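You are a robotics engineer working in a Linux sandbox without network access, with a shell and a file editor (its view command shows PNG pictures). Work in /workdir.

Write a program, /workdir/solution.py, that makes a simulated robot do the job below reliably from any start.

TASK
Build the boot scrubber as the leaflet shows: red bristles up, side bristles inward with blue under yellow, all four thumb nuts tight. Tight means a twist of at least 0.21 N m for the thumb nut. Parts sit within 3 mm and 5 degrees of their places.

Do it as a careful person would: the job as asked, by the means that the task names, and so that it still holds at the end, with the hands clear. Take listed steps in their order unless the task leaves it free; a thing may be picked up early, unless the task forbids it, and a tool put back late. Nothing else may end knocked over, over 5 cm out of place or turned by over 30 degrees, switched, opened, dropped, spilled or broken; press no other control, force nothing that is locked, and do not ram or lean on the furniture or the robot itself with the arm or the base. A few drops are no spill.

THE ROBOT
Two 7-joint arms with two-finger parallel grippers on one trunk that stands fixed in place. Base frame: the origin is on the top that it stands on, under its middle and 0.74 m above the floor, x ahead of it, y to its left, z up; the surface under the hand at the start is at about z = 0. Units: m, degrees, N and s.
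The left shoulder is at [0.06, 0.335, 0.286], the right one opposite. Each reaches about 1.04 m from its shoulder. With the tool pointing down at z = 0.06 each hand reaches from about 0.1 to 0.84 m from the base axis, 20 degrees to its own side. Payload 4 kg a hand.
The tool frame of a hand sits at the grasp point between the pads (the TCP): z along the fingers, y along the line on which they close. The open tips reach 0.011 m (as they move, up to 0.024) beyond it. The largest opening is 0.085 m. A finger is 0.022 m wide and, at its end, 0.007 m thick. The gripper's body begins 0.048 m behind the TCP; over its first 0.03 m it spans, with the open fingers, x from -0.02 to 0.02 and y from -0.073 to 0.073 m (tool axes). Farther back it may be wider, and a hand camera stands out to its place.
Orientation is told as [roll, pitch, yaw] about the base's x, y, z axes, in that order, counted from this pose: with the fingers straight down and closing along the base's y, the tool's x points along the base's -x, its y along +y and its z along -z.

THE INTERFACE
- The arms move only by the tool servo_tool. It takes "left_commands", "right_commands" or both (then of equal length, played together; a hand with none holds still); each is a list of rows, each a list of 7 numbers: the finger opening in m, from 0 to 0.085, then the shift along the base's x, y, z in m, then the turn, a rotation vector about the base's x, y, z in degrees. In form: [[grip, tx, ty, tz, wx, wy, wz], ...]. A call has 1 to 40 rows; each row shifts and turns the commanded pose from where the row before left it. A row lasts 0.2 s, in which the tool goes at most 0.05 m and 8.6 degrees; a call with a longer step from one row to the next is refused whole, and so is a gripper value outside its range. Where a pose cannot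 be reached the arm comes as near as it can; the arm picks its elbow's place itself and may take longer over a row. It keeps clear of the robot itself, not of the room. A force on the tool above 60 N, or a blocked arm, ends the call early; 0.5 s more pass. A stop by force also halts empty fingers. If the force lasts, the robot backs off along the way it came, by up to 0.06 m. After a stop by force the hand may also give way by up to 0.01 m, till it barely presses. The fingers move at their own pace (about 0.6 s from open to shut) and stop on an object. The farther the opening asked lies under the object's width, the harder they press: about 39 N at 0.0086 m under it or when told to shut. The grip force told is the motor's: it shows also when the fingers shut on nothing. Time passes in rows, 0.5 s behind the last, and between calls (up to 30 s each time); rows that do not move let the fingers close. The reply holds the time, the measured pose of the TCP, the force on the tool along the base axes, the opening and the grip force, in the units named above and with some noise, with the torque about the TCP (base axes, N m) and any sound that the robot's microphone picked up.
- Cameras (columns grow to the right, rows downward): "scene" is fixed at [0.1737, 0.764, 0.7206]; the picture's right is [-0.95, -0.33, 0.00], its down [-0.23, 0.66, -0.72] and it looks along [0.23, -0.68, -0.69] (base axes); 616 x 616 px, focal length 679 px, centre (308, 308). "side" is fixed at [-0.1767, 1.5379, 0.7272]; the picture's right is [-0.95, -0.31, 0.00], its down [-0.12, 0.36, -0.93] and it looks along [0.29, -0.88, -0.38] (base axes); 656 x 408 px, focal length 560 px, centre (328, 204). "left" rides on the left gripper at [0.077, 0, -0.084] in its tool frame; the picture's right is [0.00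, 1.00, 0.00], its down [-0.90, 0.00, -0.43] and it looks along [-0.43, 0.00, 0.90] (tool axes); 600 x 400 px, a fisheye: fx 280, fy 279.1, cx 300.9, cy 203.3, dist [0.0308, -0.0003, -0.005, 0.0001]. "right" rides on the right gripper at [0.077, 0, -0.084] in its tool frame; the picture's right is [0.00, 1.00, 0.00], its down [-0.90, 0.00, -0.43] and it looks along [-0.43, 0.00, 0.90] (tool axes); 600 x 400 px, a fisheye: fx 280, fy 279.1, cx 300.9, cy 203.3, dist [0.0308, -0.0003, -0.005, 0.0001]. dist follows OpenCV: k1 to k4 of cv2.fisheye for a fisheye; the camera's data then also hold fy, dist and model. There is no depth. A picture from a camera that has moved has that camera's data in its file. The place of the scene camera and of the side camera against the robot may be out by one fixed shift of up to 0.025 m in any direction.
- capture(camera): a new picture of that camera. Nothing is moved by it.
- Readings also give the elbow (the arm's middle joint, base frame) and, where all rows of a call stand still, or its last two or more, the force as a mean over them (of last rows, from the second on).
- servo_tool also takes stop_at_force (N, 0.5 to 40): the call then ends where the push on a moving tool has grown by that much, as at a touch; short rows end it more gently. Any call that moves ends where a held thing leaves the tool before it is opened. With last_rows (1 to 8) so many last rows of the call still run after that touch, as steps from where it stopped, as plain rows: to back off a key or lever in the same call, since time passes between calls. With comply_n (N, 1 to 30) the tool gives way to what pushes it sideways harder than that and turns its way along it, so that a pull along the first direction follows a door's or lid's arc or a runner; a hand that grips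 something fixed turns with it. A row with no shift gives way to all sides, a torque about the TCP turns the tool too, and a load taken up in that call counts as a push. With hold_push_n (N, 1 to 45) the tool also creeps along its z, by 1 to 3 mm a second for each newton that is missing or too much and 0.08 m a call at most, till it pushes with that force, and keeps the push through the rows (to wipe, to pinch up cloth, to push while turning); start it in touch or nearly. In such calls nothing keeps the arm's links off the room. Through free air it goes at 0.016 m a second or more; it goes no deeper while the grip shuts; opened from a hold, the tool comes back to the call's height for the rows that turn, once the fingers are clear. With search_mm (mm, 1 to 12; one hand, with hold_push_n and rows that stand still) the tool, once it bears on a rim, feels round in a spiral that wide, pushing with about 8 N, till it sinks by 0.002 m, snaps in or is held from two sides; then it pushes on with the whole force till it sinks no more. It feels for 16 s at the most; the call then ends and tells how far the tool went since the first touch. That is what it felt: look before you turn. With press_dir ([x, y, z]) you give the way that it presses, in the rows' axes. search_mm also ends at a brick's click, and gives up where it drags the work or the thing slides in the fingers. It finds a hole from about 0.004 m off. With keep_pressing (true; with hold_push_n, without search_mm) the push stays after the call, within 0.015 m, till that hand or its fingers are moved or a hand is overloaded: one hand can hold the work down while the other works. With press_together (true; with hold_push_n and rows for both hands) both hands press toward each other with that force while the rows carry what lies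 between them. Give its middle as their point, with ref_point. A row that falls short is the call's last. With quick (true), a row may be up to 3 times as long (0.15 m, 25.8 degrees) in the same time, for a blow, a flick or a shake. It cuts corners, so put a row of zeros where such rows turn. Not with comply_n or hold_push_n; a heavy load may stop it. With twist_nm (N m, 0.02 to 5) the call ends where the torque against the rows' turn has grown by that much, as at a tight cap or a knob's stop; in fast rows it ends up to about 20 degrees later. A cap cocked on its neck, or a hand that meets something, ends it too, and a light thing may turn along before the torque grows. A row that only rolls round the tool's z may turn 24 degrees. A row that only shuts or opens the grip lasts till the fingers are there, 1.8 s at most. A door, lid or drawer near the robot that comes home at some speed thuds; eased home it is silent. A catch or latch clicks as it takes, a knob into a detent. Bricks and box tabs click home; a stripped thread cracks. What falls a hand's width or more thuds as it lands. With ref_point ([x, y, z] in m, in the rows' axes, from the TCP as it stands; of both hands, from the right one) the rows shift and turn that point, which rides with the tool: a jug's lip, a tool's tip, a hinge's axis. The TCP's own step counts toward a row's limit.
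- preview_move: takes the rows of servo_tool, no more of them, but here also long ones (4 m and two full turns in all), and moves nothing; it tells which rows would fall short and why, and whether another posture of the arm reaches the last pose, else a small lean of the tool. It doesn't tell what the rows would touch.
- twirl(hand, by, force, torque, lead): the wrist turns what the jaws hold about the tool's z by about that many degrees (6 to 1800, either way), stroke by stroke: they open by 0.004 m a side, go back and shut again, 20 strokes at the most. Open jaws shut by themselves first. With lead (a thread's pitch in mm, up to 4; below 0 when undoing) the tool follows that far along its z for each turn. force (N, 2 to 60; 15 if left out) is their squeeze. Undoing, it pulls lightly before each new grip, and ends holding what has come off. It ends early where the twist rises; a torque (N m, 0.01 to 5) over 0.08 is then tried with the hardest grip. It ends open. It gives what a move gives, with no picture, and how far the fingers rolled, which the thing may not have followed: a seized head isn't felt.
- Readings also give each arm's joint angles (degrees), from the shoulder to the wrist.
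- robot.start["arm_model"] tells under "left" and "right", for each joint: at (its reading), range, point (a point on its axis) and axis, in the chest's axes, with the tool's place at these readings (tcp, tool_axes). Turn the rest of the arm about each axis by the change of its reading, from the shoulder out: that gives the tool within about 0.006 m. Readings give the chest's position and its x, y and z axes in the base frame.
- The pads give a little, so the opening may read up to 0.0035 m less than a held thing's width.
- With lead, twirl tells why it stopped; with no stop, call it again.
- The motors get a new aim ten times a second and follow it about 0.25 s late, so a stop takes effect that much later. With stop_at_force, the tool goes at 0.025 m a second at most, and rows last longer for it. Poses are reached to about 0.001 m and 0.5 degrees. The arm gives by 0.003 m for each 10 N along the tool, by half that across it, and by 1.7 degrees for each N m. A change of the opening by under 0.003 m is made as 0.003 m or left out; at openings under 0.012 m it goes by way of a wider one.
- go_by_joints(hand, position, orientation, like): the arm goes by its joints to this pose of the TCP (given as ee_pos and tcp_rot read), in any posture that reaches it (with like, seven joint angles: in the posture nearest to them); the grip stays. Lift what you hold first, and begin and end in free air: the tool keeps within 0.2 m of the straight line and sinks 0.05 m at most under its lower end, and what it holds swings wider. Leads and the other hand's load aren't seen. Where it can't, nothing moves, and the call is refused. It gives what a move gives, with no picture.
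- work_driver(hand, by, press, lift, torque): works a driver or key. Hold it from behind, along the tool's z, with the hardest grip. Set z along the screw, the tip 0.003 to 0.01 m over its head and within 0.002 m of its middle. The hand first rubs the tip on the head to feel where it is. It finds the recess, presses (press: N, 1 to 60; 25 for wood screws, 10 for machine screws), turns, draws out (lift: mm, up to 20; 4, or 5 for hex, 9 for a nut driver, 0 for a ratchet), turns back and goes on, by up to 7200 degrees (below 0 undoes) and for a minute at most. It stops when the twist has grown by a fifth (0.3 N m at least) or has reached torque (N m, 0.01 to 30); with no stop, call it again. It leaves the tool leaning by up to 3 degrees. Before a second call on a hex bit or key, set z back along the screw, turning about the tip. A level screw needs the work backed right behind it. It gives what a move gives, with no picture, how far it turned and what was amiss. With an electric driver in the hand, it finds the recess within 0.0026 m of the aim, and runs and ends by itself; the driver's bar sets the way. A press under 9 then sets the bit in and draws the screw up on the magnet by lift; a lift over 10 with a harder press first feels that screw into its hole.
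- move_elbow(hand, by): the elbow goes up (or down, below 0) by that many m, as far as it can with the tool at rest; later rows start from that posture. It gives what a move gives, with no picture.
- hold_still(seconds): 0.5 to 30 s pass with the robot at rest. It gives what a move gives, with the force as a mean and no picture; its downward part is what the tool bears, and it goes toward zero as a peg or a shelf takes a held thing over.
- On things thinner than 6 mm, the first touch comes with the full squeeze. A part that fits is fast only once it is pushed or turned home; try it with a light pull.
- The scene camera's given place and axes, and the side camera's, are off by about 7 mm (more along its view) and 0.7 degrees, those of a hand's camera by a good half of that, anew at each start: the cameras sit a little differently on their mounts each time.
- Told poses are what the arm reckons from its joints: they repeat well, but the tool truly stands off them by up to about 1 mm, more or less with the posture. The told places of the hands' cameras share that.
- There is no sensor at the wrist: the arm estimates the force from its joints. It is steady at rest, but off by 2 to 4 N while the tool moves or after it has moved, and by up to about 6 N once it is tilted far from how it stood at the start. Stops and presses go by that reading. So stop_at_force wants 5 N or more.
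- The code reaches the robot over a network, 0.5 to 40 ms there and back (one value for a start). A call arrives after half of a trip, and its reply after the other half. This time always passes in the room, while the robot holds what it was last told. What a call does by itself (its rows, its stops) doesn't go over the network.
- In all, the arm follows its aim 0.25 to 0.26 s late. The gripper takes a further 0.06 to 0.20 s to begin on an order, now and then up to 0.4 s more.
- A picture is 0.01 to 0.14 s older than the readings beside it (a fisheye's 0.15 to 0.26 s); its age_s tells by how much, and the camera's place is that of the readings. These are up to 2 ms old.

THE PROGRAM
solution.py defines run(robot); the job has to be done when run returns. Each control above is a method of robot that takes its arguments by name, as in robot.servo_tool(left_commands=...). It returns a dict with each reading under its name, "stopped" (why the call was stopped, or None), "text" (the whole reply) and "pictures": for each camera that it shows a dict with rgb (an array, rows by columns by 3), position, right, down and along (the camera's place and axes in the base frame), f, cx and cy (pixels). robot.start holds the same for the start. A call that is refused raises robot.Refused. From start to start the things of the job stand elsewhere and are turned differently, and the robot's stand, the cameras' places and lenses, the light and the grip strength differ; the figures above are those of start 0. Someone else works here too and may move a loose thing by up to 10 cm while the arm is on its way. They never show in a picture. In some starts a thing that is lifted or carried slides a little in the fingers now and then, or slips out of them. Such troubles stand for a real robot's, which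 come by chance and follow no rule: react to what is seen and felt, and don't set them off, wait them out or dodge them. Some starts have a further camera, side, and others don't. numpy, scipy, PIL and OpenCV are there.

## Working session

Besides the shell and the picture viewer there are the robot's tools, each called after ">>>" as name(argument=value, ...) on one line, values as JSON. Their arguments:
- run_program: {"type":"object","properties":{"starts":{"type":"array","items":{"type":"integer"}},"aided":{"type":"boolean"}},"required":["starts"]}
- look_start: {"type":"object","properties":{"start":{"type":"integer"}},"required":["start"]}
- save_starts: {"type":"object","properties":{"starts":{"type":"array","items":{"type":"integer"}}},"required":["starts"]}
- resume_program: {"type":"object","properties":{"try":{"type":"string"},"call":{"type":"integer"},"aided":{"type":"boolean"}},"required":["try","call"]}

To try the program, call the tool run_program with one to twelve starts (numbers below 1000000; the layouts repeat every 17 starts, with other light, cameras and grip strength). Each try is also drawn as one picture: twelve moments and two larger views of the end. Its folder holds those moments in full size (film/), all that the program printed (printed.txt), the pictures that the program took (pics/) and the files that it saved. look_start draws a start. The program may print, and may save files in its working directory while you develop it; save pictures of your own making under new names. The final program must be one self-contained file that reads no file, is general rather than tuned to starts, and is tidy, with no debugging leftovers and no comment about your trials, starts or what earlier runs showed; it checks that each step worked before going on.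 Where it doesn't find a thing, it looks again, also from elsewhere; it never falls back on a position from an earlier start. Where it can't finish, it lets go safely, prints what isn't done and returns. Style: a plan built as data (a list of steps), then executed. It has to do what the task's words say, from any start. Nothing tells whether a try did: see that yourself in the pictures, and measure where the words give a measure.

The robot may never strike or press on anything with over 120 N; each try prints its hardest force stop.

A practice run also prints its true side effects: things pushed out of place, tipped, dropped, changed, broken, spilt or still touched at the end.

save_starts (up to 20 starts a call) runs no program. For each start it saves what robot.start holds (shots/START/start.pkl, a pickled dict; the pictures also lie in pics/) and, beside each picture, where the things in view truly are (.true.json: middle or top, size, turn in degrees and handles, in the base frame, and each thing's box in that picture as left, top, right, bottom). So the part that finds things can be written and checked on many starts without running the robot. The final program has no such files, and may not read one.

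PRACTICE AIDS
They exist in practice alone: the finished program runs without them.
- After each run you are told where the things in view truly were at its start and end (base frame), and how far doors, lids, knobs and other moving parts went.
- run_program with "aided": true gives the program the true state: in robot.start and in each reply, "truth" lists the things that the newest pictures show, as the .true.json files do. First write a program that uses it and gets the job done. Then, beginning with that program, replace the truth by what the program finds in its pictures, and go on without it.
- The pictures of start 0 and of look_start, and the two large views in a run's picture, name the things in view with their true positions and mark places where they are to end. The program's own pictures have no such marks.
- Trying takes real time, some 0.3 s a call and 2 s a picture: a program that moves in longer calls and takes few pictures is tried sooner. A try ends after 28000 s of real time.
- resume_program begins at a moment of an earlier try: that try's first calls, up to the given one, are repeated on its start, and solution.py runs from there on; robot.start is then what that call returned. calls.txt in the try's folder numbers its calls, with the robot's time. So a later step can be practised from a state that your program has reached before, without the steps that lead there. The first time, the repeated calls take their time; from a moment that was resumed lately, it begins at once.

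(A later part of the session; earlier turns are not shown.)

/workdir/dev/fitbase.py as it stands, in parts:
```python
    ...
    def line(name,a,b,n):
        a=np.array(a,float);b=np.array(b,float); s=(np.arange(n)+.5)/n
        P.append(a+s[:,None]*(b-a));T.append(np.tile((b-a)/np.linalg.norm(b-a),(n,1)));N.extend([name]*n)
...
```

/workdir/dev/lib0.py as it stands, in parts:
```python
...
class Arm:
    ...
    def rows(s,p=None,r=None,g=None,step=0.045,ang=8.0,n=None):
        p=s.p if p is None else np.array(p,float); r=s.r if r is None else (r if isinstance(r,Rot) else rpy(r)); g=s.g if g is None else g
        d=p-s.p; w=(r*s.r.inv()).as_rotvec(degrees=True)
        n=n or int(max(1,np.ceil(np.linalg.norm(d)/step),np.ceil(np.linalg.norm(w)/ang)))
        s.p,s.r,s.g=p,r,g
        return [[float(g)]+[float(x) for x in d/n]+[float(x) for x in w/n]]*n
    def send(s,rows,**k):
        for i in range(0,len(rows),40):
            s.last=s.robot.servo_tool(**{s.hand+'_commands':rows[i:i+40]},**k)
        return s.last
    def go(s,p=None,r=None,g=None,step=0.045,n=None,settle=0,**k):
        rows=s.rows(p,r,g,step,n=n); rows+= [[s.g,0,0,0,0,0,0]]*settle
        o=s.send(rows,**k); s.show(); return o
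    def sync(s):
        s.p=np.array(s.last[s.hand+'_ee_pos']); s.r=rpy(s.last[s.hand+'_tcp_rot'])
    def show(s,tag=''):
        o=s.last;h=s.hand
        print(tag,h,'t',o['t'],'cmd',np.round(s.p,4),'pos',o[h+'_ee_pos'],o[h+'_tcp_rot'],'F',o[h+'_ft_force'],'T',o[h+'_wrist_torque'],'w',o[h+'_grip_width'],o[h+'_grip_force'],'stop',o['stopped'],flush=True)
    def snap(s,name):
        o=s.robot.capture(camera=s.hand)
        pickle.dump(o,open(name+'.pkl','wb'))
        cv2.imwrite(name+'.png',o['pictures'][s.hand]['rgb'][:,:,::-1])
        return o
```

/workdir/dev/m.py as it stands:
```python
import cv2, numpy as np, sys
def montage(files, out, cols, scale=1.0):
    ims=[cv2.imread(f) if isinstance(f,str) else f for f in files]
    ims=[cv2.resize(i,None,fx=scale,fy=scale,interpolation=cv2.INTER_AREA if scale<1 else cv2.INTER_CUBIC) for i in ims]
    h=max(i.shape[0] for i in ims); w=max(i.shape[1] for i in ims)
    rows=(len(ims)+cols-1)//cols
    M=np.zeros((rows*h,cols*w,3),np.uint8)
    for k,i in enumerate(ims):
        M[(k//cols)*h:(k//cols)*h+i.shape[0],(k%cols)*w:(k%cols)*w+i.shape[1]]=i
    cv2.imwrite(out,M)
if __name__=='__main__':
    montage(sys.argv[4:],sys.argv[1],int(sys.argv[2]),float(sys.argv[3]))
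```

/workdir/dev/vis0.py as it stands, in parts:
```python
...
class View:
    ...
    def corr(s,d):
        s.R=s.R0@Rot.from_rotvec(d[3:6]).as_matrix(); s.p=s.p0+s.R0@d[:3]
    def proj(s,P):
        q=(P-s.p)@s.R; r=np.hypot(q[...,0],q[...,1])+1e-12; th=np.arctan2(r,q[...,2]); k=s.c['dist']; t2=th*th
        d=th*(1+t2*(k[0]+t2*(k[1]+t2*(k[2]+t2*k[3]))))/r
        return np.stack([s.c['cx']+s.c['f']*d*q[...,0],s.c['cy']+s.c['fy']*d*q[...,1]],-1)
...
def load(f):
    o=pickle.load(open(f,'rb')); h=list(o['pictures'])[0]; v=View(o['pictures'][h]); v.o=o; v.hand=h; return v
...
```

```bash
cd /workdir; grep -v -E '^(chest|right_elbow|left_ft|left_wrist|left_grip|right_grip)' runs/005_start0/printed.txt | cut -c1-900;  python3 dev/m.py dev/a.png 3 1 runs/005_start0/g{0,1,2,3,4,5,6,7}.png  runs/005_start0/own{3,4,5}.png
```

```text
{'stopped': None, 'text': 'left hand would fall short: row 2, 3, 4, 5 (row 2: joint 4 at its end (1 is at the shoulder); short by 0.139 m and 0.0 degrees; another posture of the arm reaches the last pose)', 'left hand would fall short': 'row 2, 3, 4, 5 (row 2: joint 4 at its end (1 is at the shoulder); short by 0.139 m and 0.0 degrees; another posture of the arm reaches the last pose)'}
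{'stopped': None, 'text': 'every row is in reach', 'every row is in reach': ''}
 right t 0.8 cmd [0.38 0.   0.26] pos [0.3797, -0.0001, 0.2604] [0.0, 0.0, -0.1] F [-0.1, -1.0, -1.1] T [0.02, 0.04, 0.04] w 0.0853 0.1 stop None
 left t 17.3 cmd [0.3802 0.3001 0.2997] pos [0.3802, 0.3001, 0.2997] [-0.2, 0.2, 0.3] F [-0.2, 0.0, 0.5] T [-0.07, -0.19, -0.01] w 0.0853 0.1 stop None
t: 17.3
left_ee_pos: [0.3802, 0.3001, 0.2997]
left_tcp_rot: [-0.2, 0.2, 0.3]
left_joint angles: [-47.6, 8.2, -58.8, 103.4, 7.2, 72.6, 166.5]
left_elbow: [0.091, 0.376, 0.7029]
right_ee_pos: [0.3798, -0.0002, 0.2603]
right_tcp_rot: [0.0, 0.0, -0.1]
right_ft_force: [-0.1, -1.0, -0.9]
right_wrist_torque: [0.04, 0.03, 0.05]
right_joint angles: [44.5, 22.8, -1.7, 86.6, 0.7, 70.6, 133.5]
 left t 18.7 cmd [0.38 0.3  0.3 ] pos [0.3804, 0.2998, 0.3009] [0.2, -0.4, -30.7] F [-1.0, 0.3, -1.9] T [-0.13, -0.26, -0.08] w 0.0853 0.0 stop None
 left t 20.9 cmd [0.38 0.25 0.3 ] pos [0.3786, 0.2493, 0.2999] [0.6, -20.4, -90.1] F [-0.3, -0.2, -0.1] T [0.03, -0.11, 0.09] w 0.0853 0.1 stop None
t: 20.9
left_ee_pos: [0.3786, 0.2493, 0.2999]
left_tcp_rot: [0.6, -20.4, -90.1]
left_joint angles: [-31.8, 81.2, -146.5, 107.5, 57.4, 117.4, 175.3]
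left_elbow: [0.404, 0.5629, 0.354]
right_ee_pos: [0.3799, -0.0004, 0.2603]
right_tcp_rot: [0.0, -0.1, -0.2]
right_ft_force: [0.0, -1.0, -0.9]
right_wrist_torque: [0.04, 0.05, 0.03]
right_joint angles: [44.5, 22.8, -1.7, 86.6, 0.7, 70.6, 133.5]
left joints allow a turn about the tool's z of: [0.0, -360.0]
 left t 22.5 cmd [0.38 0.17 0.33] pos [0.3815, 0.171, 0.3309] [0.0, -54.6, -90.5] F [0.6, -0.1, -0.6] T [-0.02, -0.18, -0.1] w 0.0853 0.0 stop None
t: 22.5
left_ee_pos: [0.3815, 0.171, 0.3309]
left_tcp_rot: [0.0, -54.6, -90.5]
left_joint angles: [-29.7, 98.6, -158.8, 114.5, 64.1, 100.0, 175.4]
left_elbow: [0.4131, 0.5521, 0.225]
right_ee_pos: [0.3798, -0.0002, 0.2604]
right_tcp_rot: [0.0, -0.1, -0.1]
right_ft_force: [0.0, -1.0, -0.9]
right_wrist_torque: [0.05, 0.04, 0.03]
right_joint angles: [44.5, 22.8, -1.8, 86.6, 0.7, 70.6, 133.5]
left joints allow a turn about the tool's z of: [0.0, -360.0]
 right t 24.4 cmd [0.38 0.   0.26] pos [0.3798, -0.0002, 0.2603] [0.0, 0.0, -0.1] F [0.0, -1.0, -0.9] T [0.04, 0.05, 0.05] w 0.0853 0.1 stop None
 right t 27.4 cmd [0.38 0.   0.26] pos [0.3796, 0.0004, 0.2603] [-0.1, 0.0, -44.9] F [1.2, -0.2, -1.0] T [0.0, 0.33, -0.01] w 0.0853 0.0 stop None
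 right t 30.4 cmd [0.38 0.   0.26] pos [0.3799, -0.0001, 0.2602] [0.1, 0.3, -90.0] F [0.2, 0.2, -0.7] T [0.02, 0.16, 0.1] w 0.0853 0.0 stop None
 right t 32.9 cmd [0.38 0.   0.26] pos [0.3798, -0.0001, 0.2602] [0.1, 0.2, -90.0] F [0.2, 0.1, -0.7] T [0.03, 0.18, 0.07] w 0.05 0.0 stop None
 right t 35.1 cmd [0.38 0.   0.26] pos [0.3798, -0.0001, 0.2601] [0.1, 0.2, -90.0] F [0.3, 0.1, -0.7] T [0.04, 0.18, 0.1] w 0.03 0.0 stop None
 right t 37.5 cmd [0.38 0.   0.26] pos [0.3798, -0.0001, 0.2601] [0.1, 0.2, -90.0] F [0.2, 0.1, -0.6] T [0.03, 0.15, 0.08] w 0.0 29.5 stop None
 right t 40.5 cmd [0.38 0.   0.26] pos [0.3801, -0.0003, 0.2605] [0.0, 0.1, -135.0] F [0.3, -0.4, -0.4] T [0.02, 0.23, -0.11] w 0.0 29.3 stop None
 right t 43.6 cmd [0.38 0.   0.26] pos [0.3802, -0.0001, 0.2601] [-0.2, 0.0, 180.0] F [1.2, -0.5, -0.2] T [0.09, 0.33, -0.03] w 0.0 29.8 stop None
 right t 46.6 cmd [0.38 0.   0.26] pos [0.3797, -0.0005, 0.2601] [0.2, -0.1, -90.0] F [0.3, 0.0, 0.3] T [-0.17, 0.36, -0.08] w 0.0 28.9 stop None
 right t 48.9 cmd [ 0.48 -0.33  0.2 ] pos [0.4793, -0.3301, 0.1996] [0.0, 0.1, -90.1] F [0.0, -0.2, -0.3] T [-0.01, 0.13, -0.04] w 0.0 29.2 stop None
 right t 51.2 cmd [ 0.48  -0.33   0.035] pos [0.4794, -0.3297, 0.0354] [-0.1, 0.0, -90.0] F [0.7, -0.1, -0.3] T [0.07, 0.26, 0.06] w 0.0853 0.1 stop None
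 right t 57.3 cmd [ 0.48 -0.33  0.  ] pos [0.48, -0.3296, 0.011] [0.0, 0.0, -90.0] F [-0.5, -0.2, 1.2] T [-0.06, 0.03, 0.08] w 0.0853 0.1 stop stopped in row 28 (right hand): the force on the tool changed by as much as was asked; the commanded pose now lies on the row's line, as far along as the tool got
0.085 stopped in row 28 (right hand): the force on the tool changed by as much as was asked; the commanded pose now lies on the row's line, as far along as the tool got
 right t 58.3 cmd [ 0.48   -0.3296  0.011 ] pos [0.4801, -0.3296, 0.011] [0.0, 0.0, -90.0] F [-0.5, -0.3, 1.2] T [-0.07, 0.03, 0.08] w 0.0853 0.2 stop None
 right t 60.0 cmd [ 0.48  -0.33   0.035] pos [0.4797, -0.3299, 0.0345] [0.0, 0.0, -90.0] F [0.7, -0.2, -0.3] T [-0.01, 0.2, 0.06] w 0.0605 0.0 stop None
 right t 64.5 cmd [ 0.48 -0.33  0.  ] pos [0.4796, -0.3298, 0.019] [0.0, 0.0, -90.0] F [0.1, -0.9, 0.9] T [0.17, 0.08, -0.02] w 0.0605 0.1 stop stopped in row 20 (right hand): the force on the tool changed by as much as was asked; the commanded pose now lies on the row's line, as far along as the tool got
0.06 stopped in row 20 (right hand): the force on the tool changed by as much as was asked; the commanded pose now lies on the row's line, as far along as the tool got
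 right t 65.5 cmd [ 0.4796 -0.3298  0.019 ] pos [0.4798, -0.3298, 0.019] [0.0, 0.0, -90.0] F [0.0, -0.9, 1.2] T [0.17, 0.09, 0.01] w 0.0605 0.0 stop None
 right t 67.2 cmd [ 0.48  -0.33   0.035] pos [0.4799, -0.3298, 0.0349] [0.0, 0.0, -90.0] F [-0.5, -1.0, -1.3] T [0.18, 0.0, -0.1] w 0.0405 0.1 stop None
 right t 70.8 cmd [ 0.48 -0.33  0.  ] pos [0.4803, -0.3302, 0.0228] [0.0, 0.0, -90.0] F [-0.2, -0.7, 0.7] T [0.12, -0.02, 0.05] w 0.0405 0.0 stop stopped in row 15 (right hand): the force on the tool changed by as much as was asked; the commanded pose now lies on the row's line, as far along as the tool got
0.04 stopped in row 15 (right hand): the force on the tool changed by as much as was asked; the commanded pose now lies on the row's line, as far along as the tool got
 right t 71.8 cmd [ 0.4803 -0.3302  0.0228] pos [0.4803, -0.3302, 0.0228] [0.0, 0.0, -90.0] F [-0.1, -0.7, 0.5] T [0.11, -0.01, 0.06] w 0.0405 0.0 stop None
 right t 73.5 cmd [ 0.48  -0.33   0.035] pos [0.4796, -0.3296, 0.0346] [0.0, 0.0, -90.0] F [0.2, -0.1, -0.9] T [-0.02, 0.25, -0.02] w 0.0285 0.0 stop None
 right t 77.0 cmd [ 0.48 -0.33  0.  ] pos [0.4804, -0.3302, 0.0239] [0.0, 0.0, -90.0] F [0.2, -1.2, 1.2] T [0.08, 0.06, -0.07] w 0.0285 0.0 stop stopped in row 14 (right hand): the force on the tool changed by as much as was asked; the commanded pose now lies on the row's line, as far along as the tool got
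0.028 stopped in row 14 (right hand): the force on the tool changed by as much as was asked; the commanded pose now lies on the row's line, as far along as the tool got
 right t 78.0 cmd [ 0.4804 -0.3302  0.0239] pos [0.4804, -0.3301, 0.0239] [0.0, 0.0, -90.0] F [0.4, -1.1, 1.0] T [0.07, 0.06, -0.09] w 0.0285 0.0 stop None
 right t 79.7 cmd [ 0.48  -0.33   0.035] pos [0.4793, -0.3295, 0.0353] [0.0, 0.0, -90.0] F [-0.6, -1.2, -0.8] T [0.02, -0.14, -0.15] w 0.0152 0.0 stop None
 right t 83.0 cmd [ 0.48 -0.33  0.  ] pos [0.4799, -0.3301, 0.0245] [0.0, 0.0, -90.0] F [0.1, -1.2, 1.3] T [0.1, 0.03, -0.01] w 0.0152 0.1 stop stopped in row 14 (right hand): the force on the tool changed by as much as was asked; the commanded pose now lies on the row's line, as far along as the tool got
0.015 stopped in row 14 (right hand): the force on the tool changed by as much as was asked; the commanded pose now lies on the row's line, as far along as the tool got
 right t 84.0 cmd [ 0.4799 -0.3301  0.0245] pos [0.4799, -0.3301, 0.0245] [0.0, 0.0, -90.0] F [0.1, -1.3, 1.1] T [0.11, 0.02, -0.01] w 0.0152 0.1 stop None
 right t 85.7 cmd [ 0.48  -0.33   0.035] pos [0.4797, -0.3297, 0.035] [0.0, 0.0, -90.0] F [-0.2, 0.1, -0.2] T [-0.16, 0.1, -0.05] w 0.0 29.2 stop None
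 right t 89.3 cmd [ 0.48 -0.33  0.  ] pos [0.4801, -0.3298, 0.0244] [0.0, 0.0, -90.0] F [0.0, -1.4, -0.3] T [0.16, 0.07, 0.02] w 0.0 28.8 stop stopped in row 15 (right hand): the force on the tool changed by as much as was asked; the commanded pose now lies on the row's line, as far along as the tool got
0.0 stopped in row 15 (right hand): the force on the tool changed by as much as was asked; the commanded pose now lies on the row's line, as far along as the tool got
 right t 90.3 cmd [ 0.4801 -0.3298  0.0244] pos [0.48, -0.3298, 0.0244] [0.0, 0.0, -90.0] F [-0.2, -1.4, -0.6] T [0.16, 0.1, 0.03] w 0.0 28.9 stop None
t: 89.3
left_ee_pos: [0.3814, 0.1711, 0.3308]
left_tcp_rot: [-0.3, -54.8, -90.3]
left_joint angles: [-29.8, 98.8, -158.8, 114.6, 64.1, 99.9, 175.4]
left_elbow: [0.4119, 0.5521, 0.223]
right_ee_pos: [0.4801, -0.3298, 0.0244]
right_tcp_rot: [0.0, 0.0, -90.0]
right_ft_force: [0.0, -1.4, -0.3]
right_wrist_torque: [0.16, 0.07, 0.02]
right_joint angles: [9.7, 40.1, 14.2, 111.9, -18.3, 30.1, 107.1]
right joints allow a turn about the tool's z of: [330.0, -150.0]
stopped in row 15 (right hand): the force on the tool changed by as much as was asked; the commanded pose now lies on the row's line, as far along as the tool got
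 right t 91.6 cmd [ 0.48 -0.33  0.2 ] pos [0.4797, -0.3303, 0.2004] [0.2, 0.0, -90.0] F [0.3, -0.8, -0.7] T [0.14, 0.2, 0.14] w 0.0 28.4 stop None
```

View /workdir/dev/a.png

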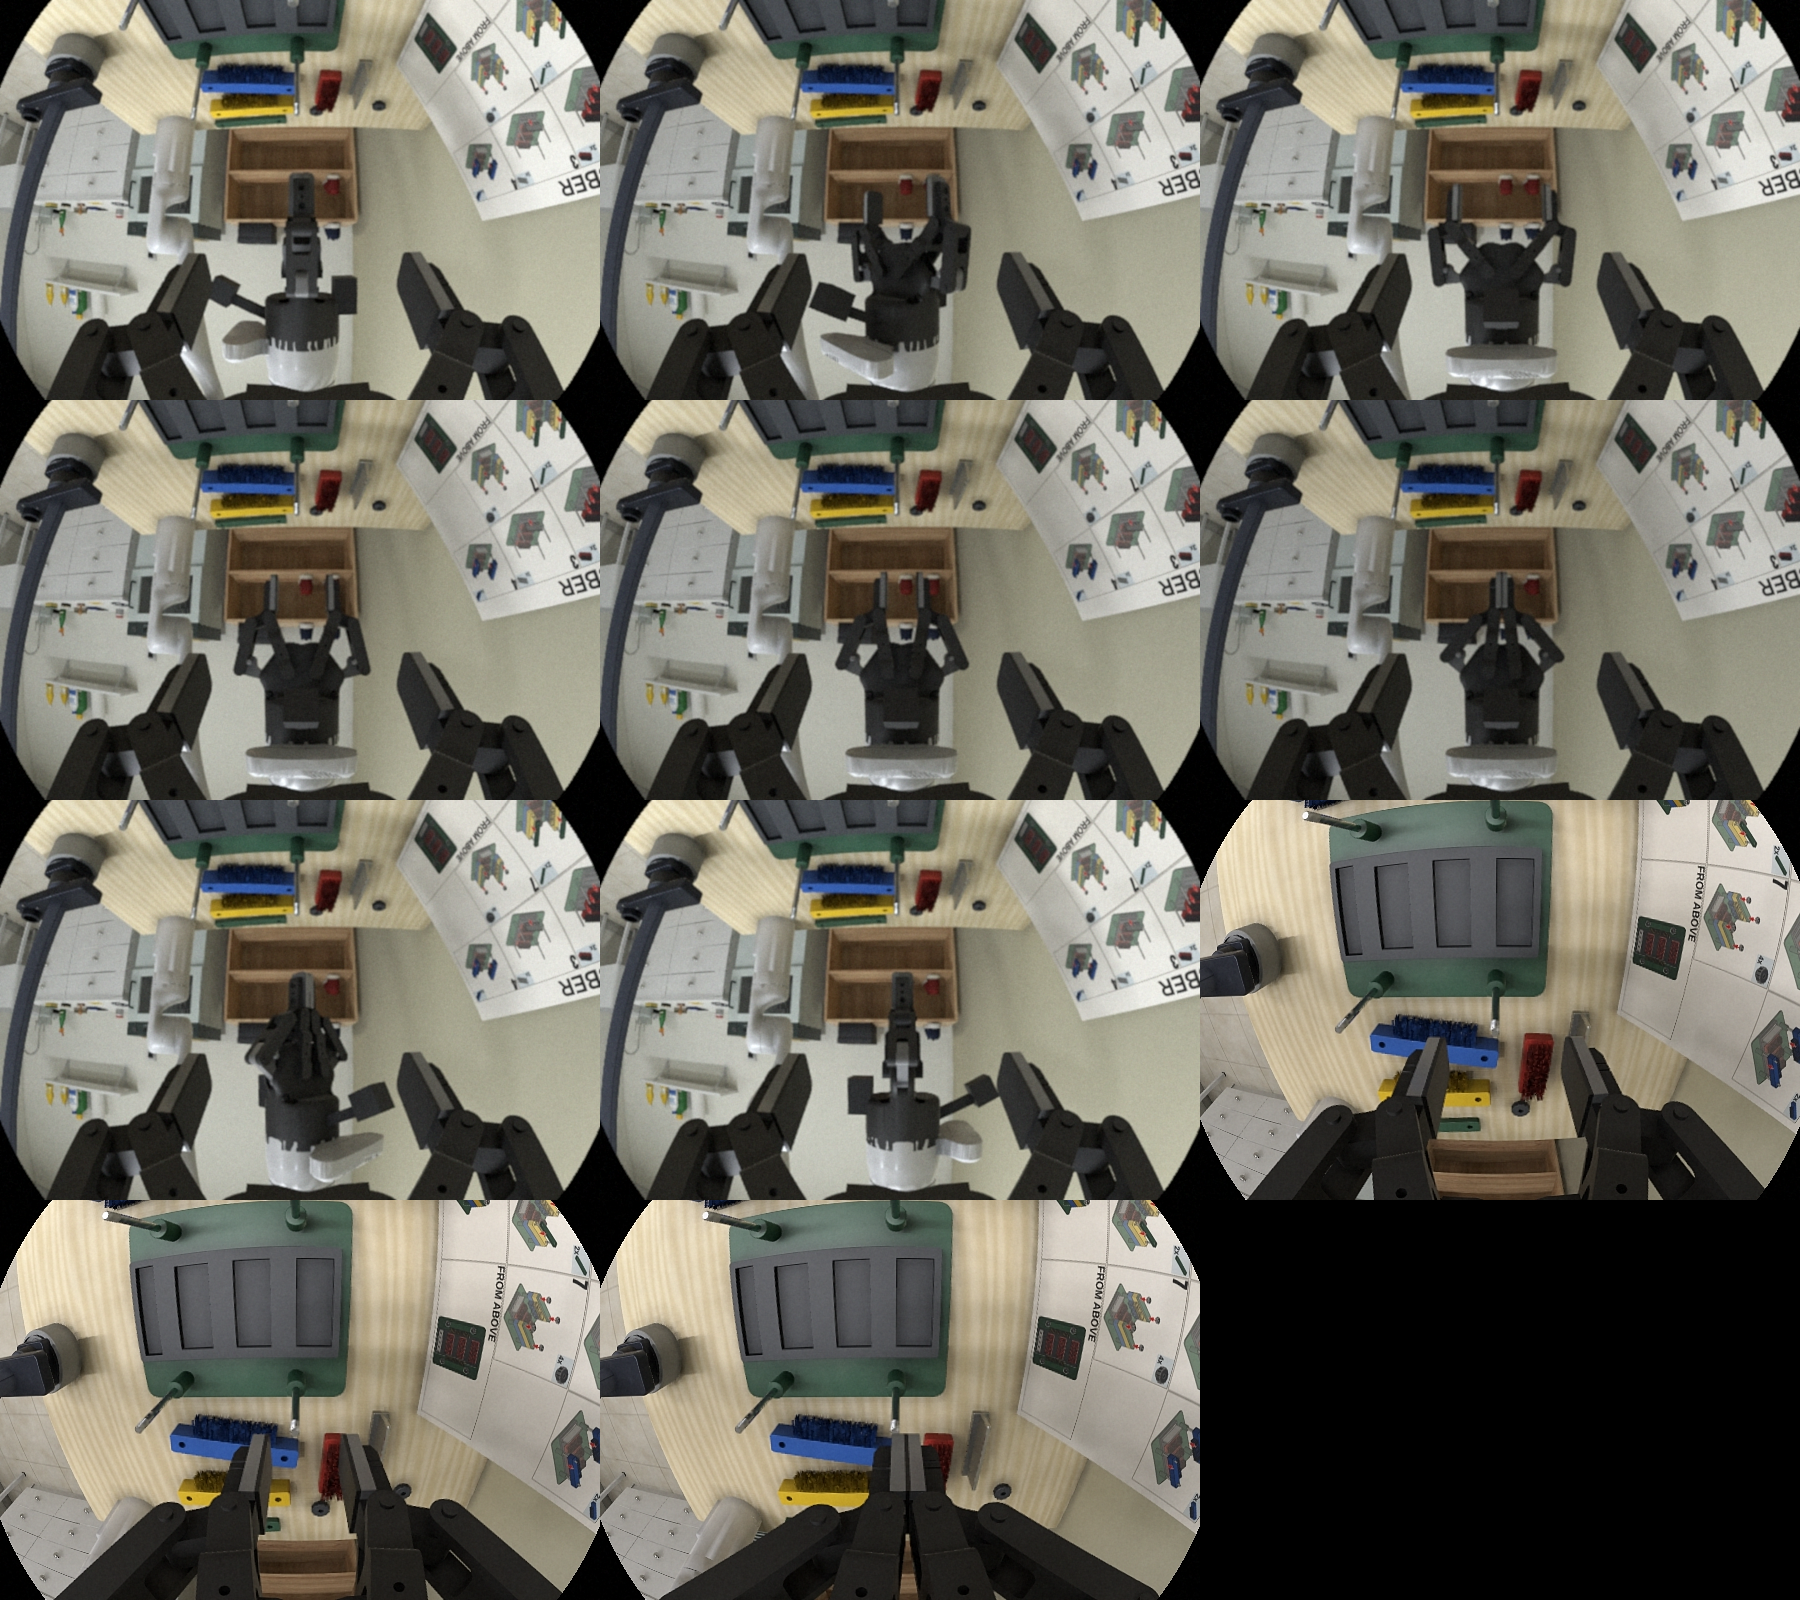

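```bash
cd /workdir; python3 - <<'E'
from dev.vis0 import *
from dev.m import montage
ims=[]
for k in (0,2,4):
    v=load(f'runs/005_start0/g{k}.pkl'); v.corr(np.r_[-1.8e-3,-1.36e-3,0.9e-3,np.radians([-.155,.16,.42])])
    c=np.array(v.o['reading']['right_ee_pos'])
    X,Z=np.meshgrid(np.arange(-120,120,1/2.5),np.arange(200,-40,-1/2.5))
    uv=v.proj(c+np.stack([X,0*X,Z],-1)/1000).astype(np.float32)
    im=cv2.remap(v.rgb[:,:,::-1],uv[...,0],uv[...,1],cv2.INTER_CUBIC); im=(255*(im/255.)**0.6).astype(np.uint8)
    for a in range(0,240,20):
        cv2.line(im,(int(a*2.5),0),(int(a*2.5),600),(0,255,255),1); cv2.line(im,(0,int(a*2.5)),(600,int(a*2.5)),(0,255,255),1)
        cv2.putText(im,str(a-120),(int(a*2.5),595),0,.45,(0,0,255)); cv2.putText(im,str(200-a),(0,int(a*2.5)),0,.45,(0,0,255))
    ims.append(im)
montage(ims,'dev/a.png',3)
E
```

```text
(no output)
```

View /workdir/dev/a.png

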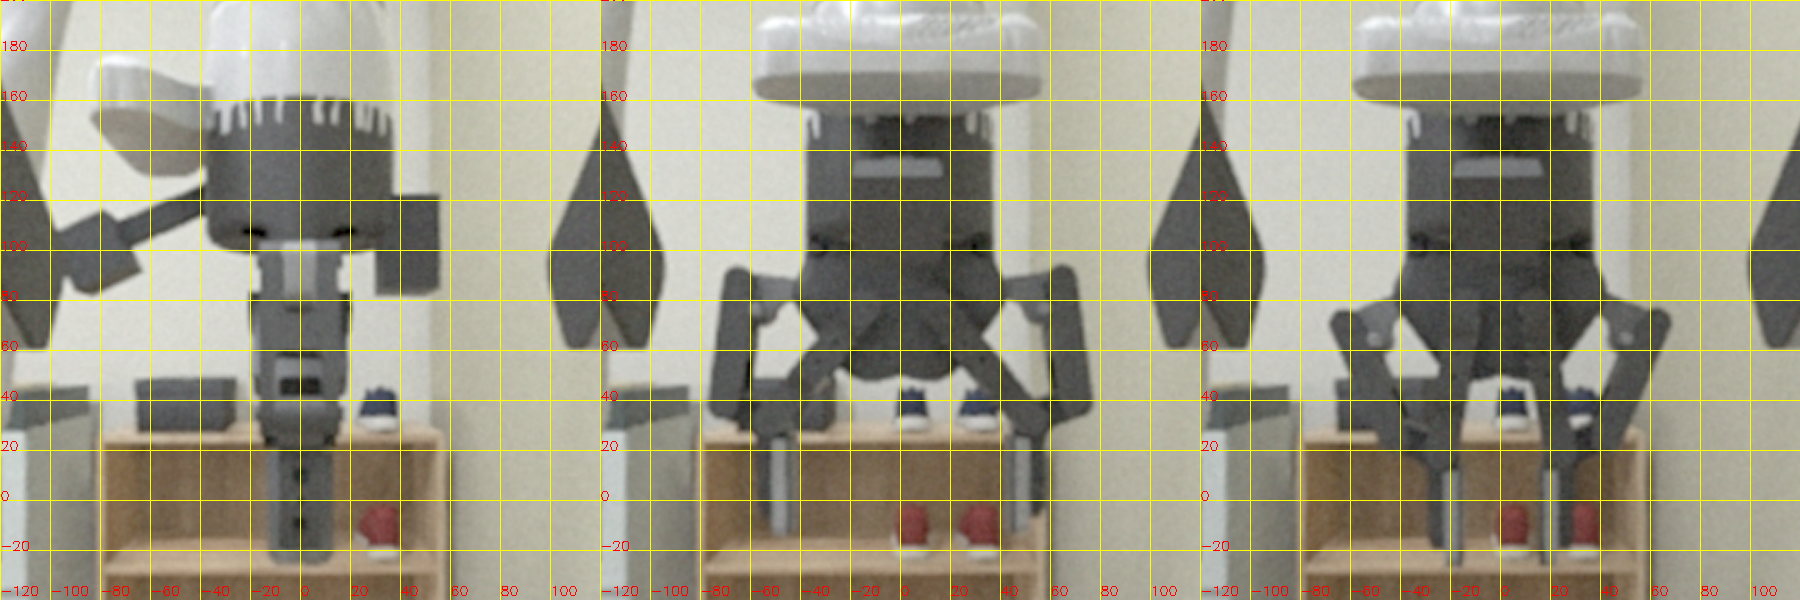

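```bash
cd /workdir; ls -la --time-style=full-iso runs/004_start*/v0.png runs/004_start*/v51.png runs/004_start*/film.png runs/005_start0/{solution.py,g0.png,g7.png,printed.txt,film.png} | cut -c30-; cat >> dev/lib0.py <<'E'
import sys
def quiet():
    sys.stdout=open('log.txt','w')
def goto(A,p,yaw=None,tilt=0,g=None,settle=0,**k):
    if not hasattr(A,'yaw'): A.yaw=0
    yaw=A.yaw if yaw is None else yaw
    n=int(np.ceil(abs(yaw-A.yaw)/90)) or 1; p0=A.p.copy(); y0=A.yaw; rows=[]
    for i in range(1,n+1): rows+=A.rows(p0+(np.array(p)-p0)*i/n,[0,tilt,y0+(yaw-y0)*i/n],g)
    A.yaw=yaw; A.send(rows+[[A.g,0,0,0,0,0,0]]*settle,**k); A.show(); print('   ',A.last[A.hand+'_joint angles'],A.last[A.hand+'_elbow'])
def shot(A,name):
    o=A.snap(name); o['reading']=A.last; pickle.dump(o,open(name+'.pkl','wb'))
E
cat dev/lib0.py > solution.py; cat >> solution.py <<'E'
def run(robot):
    quiet()
    R=Arm(robot,'right'); L=Arm(robot,'left')
    T={t['name'].split()[0]:t for t in robot.start['truth'] if t['centre'][1]<0 and not(t['name']=='thumb nut' and t['centre'][0]>0.5)}
    b=np.array([0.3023,0.0438]); by=-0.35
    def B(x,y): a=np.radians(by); return b+np.array([x*np.cos(a)-y*np.sin(a),x*np.sin(a)+y*np.cos(a)])/1000
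    jobs=[('red',0.0343,0.056,B(23,0),-90,0.009,0.15),('mud',0.0425,0.025,B(-108,0),-90,0.009,0.15),('blue',0.031,0.07,B(0,-93),-180,0.046,0.15),('yellow',0.031,0.07,B(0,-93),-180,0.078,0.15),('clamp',0.026,0.045,B(0,-93),-180,0.110,0.15),('thumb',0.0268,0.048,B(-72,-93),-180,0.122,0.15)]
    for n,z,g,q,yaw,zf,zc in jobs:
        t=T[n]; c=np.array(t['centre'][:2]); a=t['yaw']
        y={'red':a,'mud':a,'blue':a-270,'yellow':a-270,'clamp':a-90,'thumb':-180}[n]
        tilt=0
        if n=='clamp': tilt=-15
        if n=='yellow': tilt=0
        print('=====',n)
        goto(R,[*c,0.2],y,tilt,g); goto(R,[*c,0.11],y,tilt,settle=2); shot(R,n+'0')
        goto(R,[*c,z],y,tilt,settle=2); shot(R,n+'1')
        goto(R,[*c,z],y,tilt,0.0,settle=5); shot(R,n+'2'); w=R.last['right_grip_width']
        if n in('blue','yellow') and w<0.04: print('narrow')
        goto(R,[*c,z+zc],y,tilt,settle=2); shot(R,n+'3'); R.last=robot.hold_still(seconds=0.5); R.show('weight')
        if n in('blue','yellow'): q=B(0,-93+12*(w>0.04))
        goto(R,[*q,z+zc],yaw+by,tilt,settle=2); shot(R,n+'4')
        top=0.022 if n in('red','mud') else 0.145
        goto(R,[*q,z+top],yaw+by,tilt,settle=3); shot(R,n+'5')
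        R.go([*q,z+zf-0.003],n=min(40,int((top-zf+0.003)/0.002)),stop_at_force=10); print('depth',R.last['right_ee_pos'][2]-z,'want',zf, [v for k,v in R.last.items() if 'sound' in k or 'hear' in k]); R.sync(); shot(R,n+'6')
        if n=='thumb':
            for i in range(6):
                o=robot.twirl(hand='right',by=1080,lead=1.25,torque=0.3); R.last=o; R.show('twirl'); print(o['text'].split('chest axes')[1]); print([ (k,v) for k,v in o.items() if 'twirl' in k or 'roll' in k]); print([t for t in o['truth'] if 'nut' in t['name']]); shot(R,f'tw{i}')
                if o['stopped']: break
            R.sync()
        R.go(g=min(0.085,w+0.014),settle=3); R.go(R.p+[0,0,0.2-R.p[2]+0.02],settle=1); shot(R,n+'7')
    sys.stdout.flush()
E
```

```text
115 1970-01-01 00:00:00.000000000 +0000 runs/004_start0/film.png
557 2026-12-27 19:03:16.655786656 +0000 runs/004_start0/v0.png
726 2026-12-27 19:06:15.235778637 +0000 runs/004_start0/v51.png
728 1970-01-01 00:00:00.000000000 +0000 runs/004_start3/film.png
746 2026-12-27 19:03:17.123786635 +0000 runs/004_start3/v0.png
612 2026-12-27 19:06:13.759778703 +0000 runs/004_start3/v51.png
531 1970-01-01 00:00:00.000000000 +0000 runs/005_start0/film.png
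979 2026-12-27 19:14:08.455757385 +0000 runs/005_start0/g0.png
562 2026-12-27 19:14:39.415755994 +0000 runs/005_start0/g7.png
668 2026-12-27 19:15:23.354700392 +0000 runs/005_start0/printed.txt
229 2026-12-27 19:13:42.358979204 +0000 runs/005_start0/solution.py
```

>>> run_program(starts=[0], aided=true)

```text
start 0: the program ran to its end; ended at 327 s after 120 calls; force stops 0; side effects: none; picture: runs/006_start0/film.png
truly, at the start (base frame, m): boot scrubber base middle [0.302, 0.044, 0.071], turned -90.0 degrees; red bottom brush middle [0.411, 0.247, 0.02], turned -92.0 degrees; red bottom brush middle [0.429, -0.185, 0.02], turned -94.0 degrees; red bottom brush middle [0.5, 0.261, 0.02], turned -95.0 degrees; mud bar middle [0.487, -0.156, 0.022], turned -93.0 degrees; blue side brush middle [0.2, 0.216, 0.016], turned -87.0 degrees; yellow side brush middle [0.277, 0.313, 0.016], turned -88.0 degrees; clamp rail middle [0.214, 0.387, 0.006], turned -85.0 degrees; blue side brush middle [0.287, -0.136, 0.016], turned 82.0 degrees; yellow side brush middle [0.272, -0.228, 0.016], turned 92.0 degrees; clamp rail middle [0.252, -0.332, 0.006], turned -85.0 degrees; thumb nut middle [0.347, 0.23, 0.008], turned -129.0 degrees; thumb nut middle [0.453, 0.406, 0.008], turned -86.0 degrees; thumb nut middle [0.412, -0.279, 0.008], turned -76.0 degrees; thumb nut middle [0.548, -0.248, 0.008], turned -89.0 degrees; leaflet middle [0.626, 0.106, 0.14], turned -90.0 degrees
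truly, at the end (base frame, m): boot scrubber base middle [0.302, 0.044, 0.071], turned -90.0 degrees; red bottom brush middle [0.411, 0.247, 0.02], turned -92.0 degrees; red bottom brush middle [0.325, 0.043, 0.031], turned -90.0 degrees; red bottom brush middle [0.5, 0.261, 0.02], turned -95.0 degrees; mud bar middle [0.473, -0.074, 0.022], turned -84.0 degrees; blue side brush middle [0.2, 0.216, 0.016], turned -87.0 degrees; yellow side brush middle [0.277, 0.313, 0.016], turned -88.0 degrees; clamp rail middle [0.214, 0.387, 0.006], turned -85.0 degrees; blue side brush middle [0.302, -0.039, 0.064], turned 90.0 degrees; yellow side brush middle [0.301, -0.037, 0.096], turned 90.0 degrees; clamp rail middle [0.301, -0.048, 0.118], turned -90.0 degrees; thumb nut middle [0.347, 0.23, 0.008], turned -129.0 degrees; thumb nut middle [0.453, 0.406, 0.008], turned -86.0 degrees; thumb nut middle [0.229, -0.049, 0.132], turned -104.0 degrees; thumb nut middle [0.548, -0.248, 0.008], turned -89.0 degrees; leaflet middle [0.626, 0.106, 0.14], turned -90.0 degrees
```

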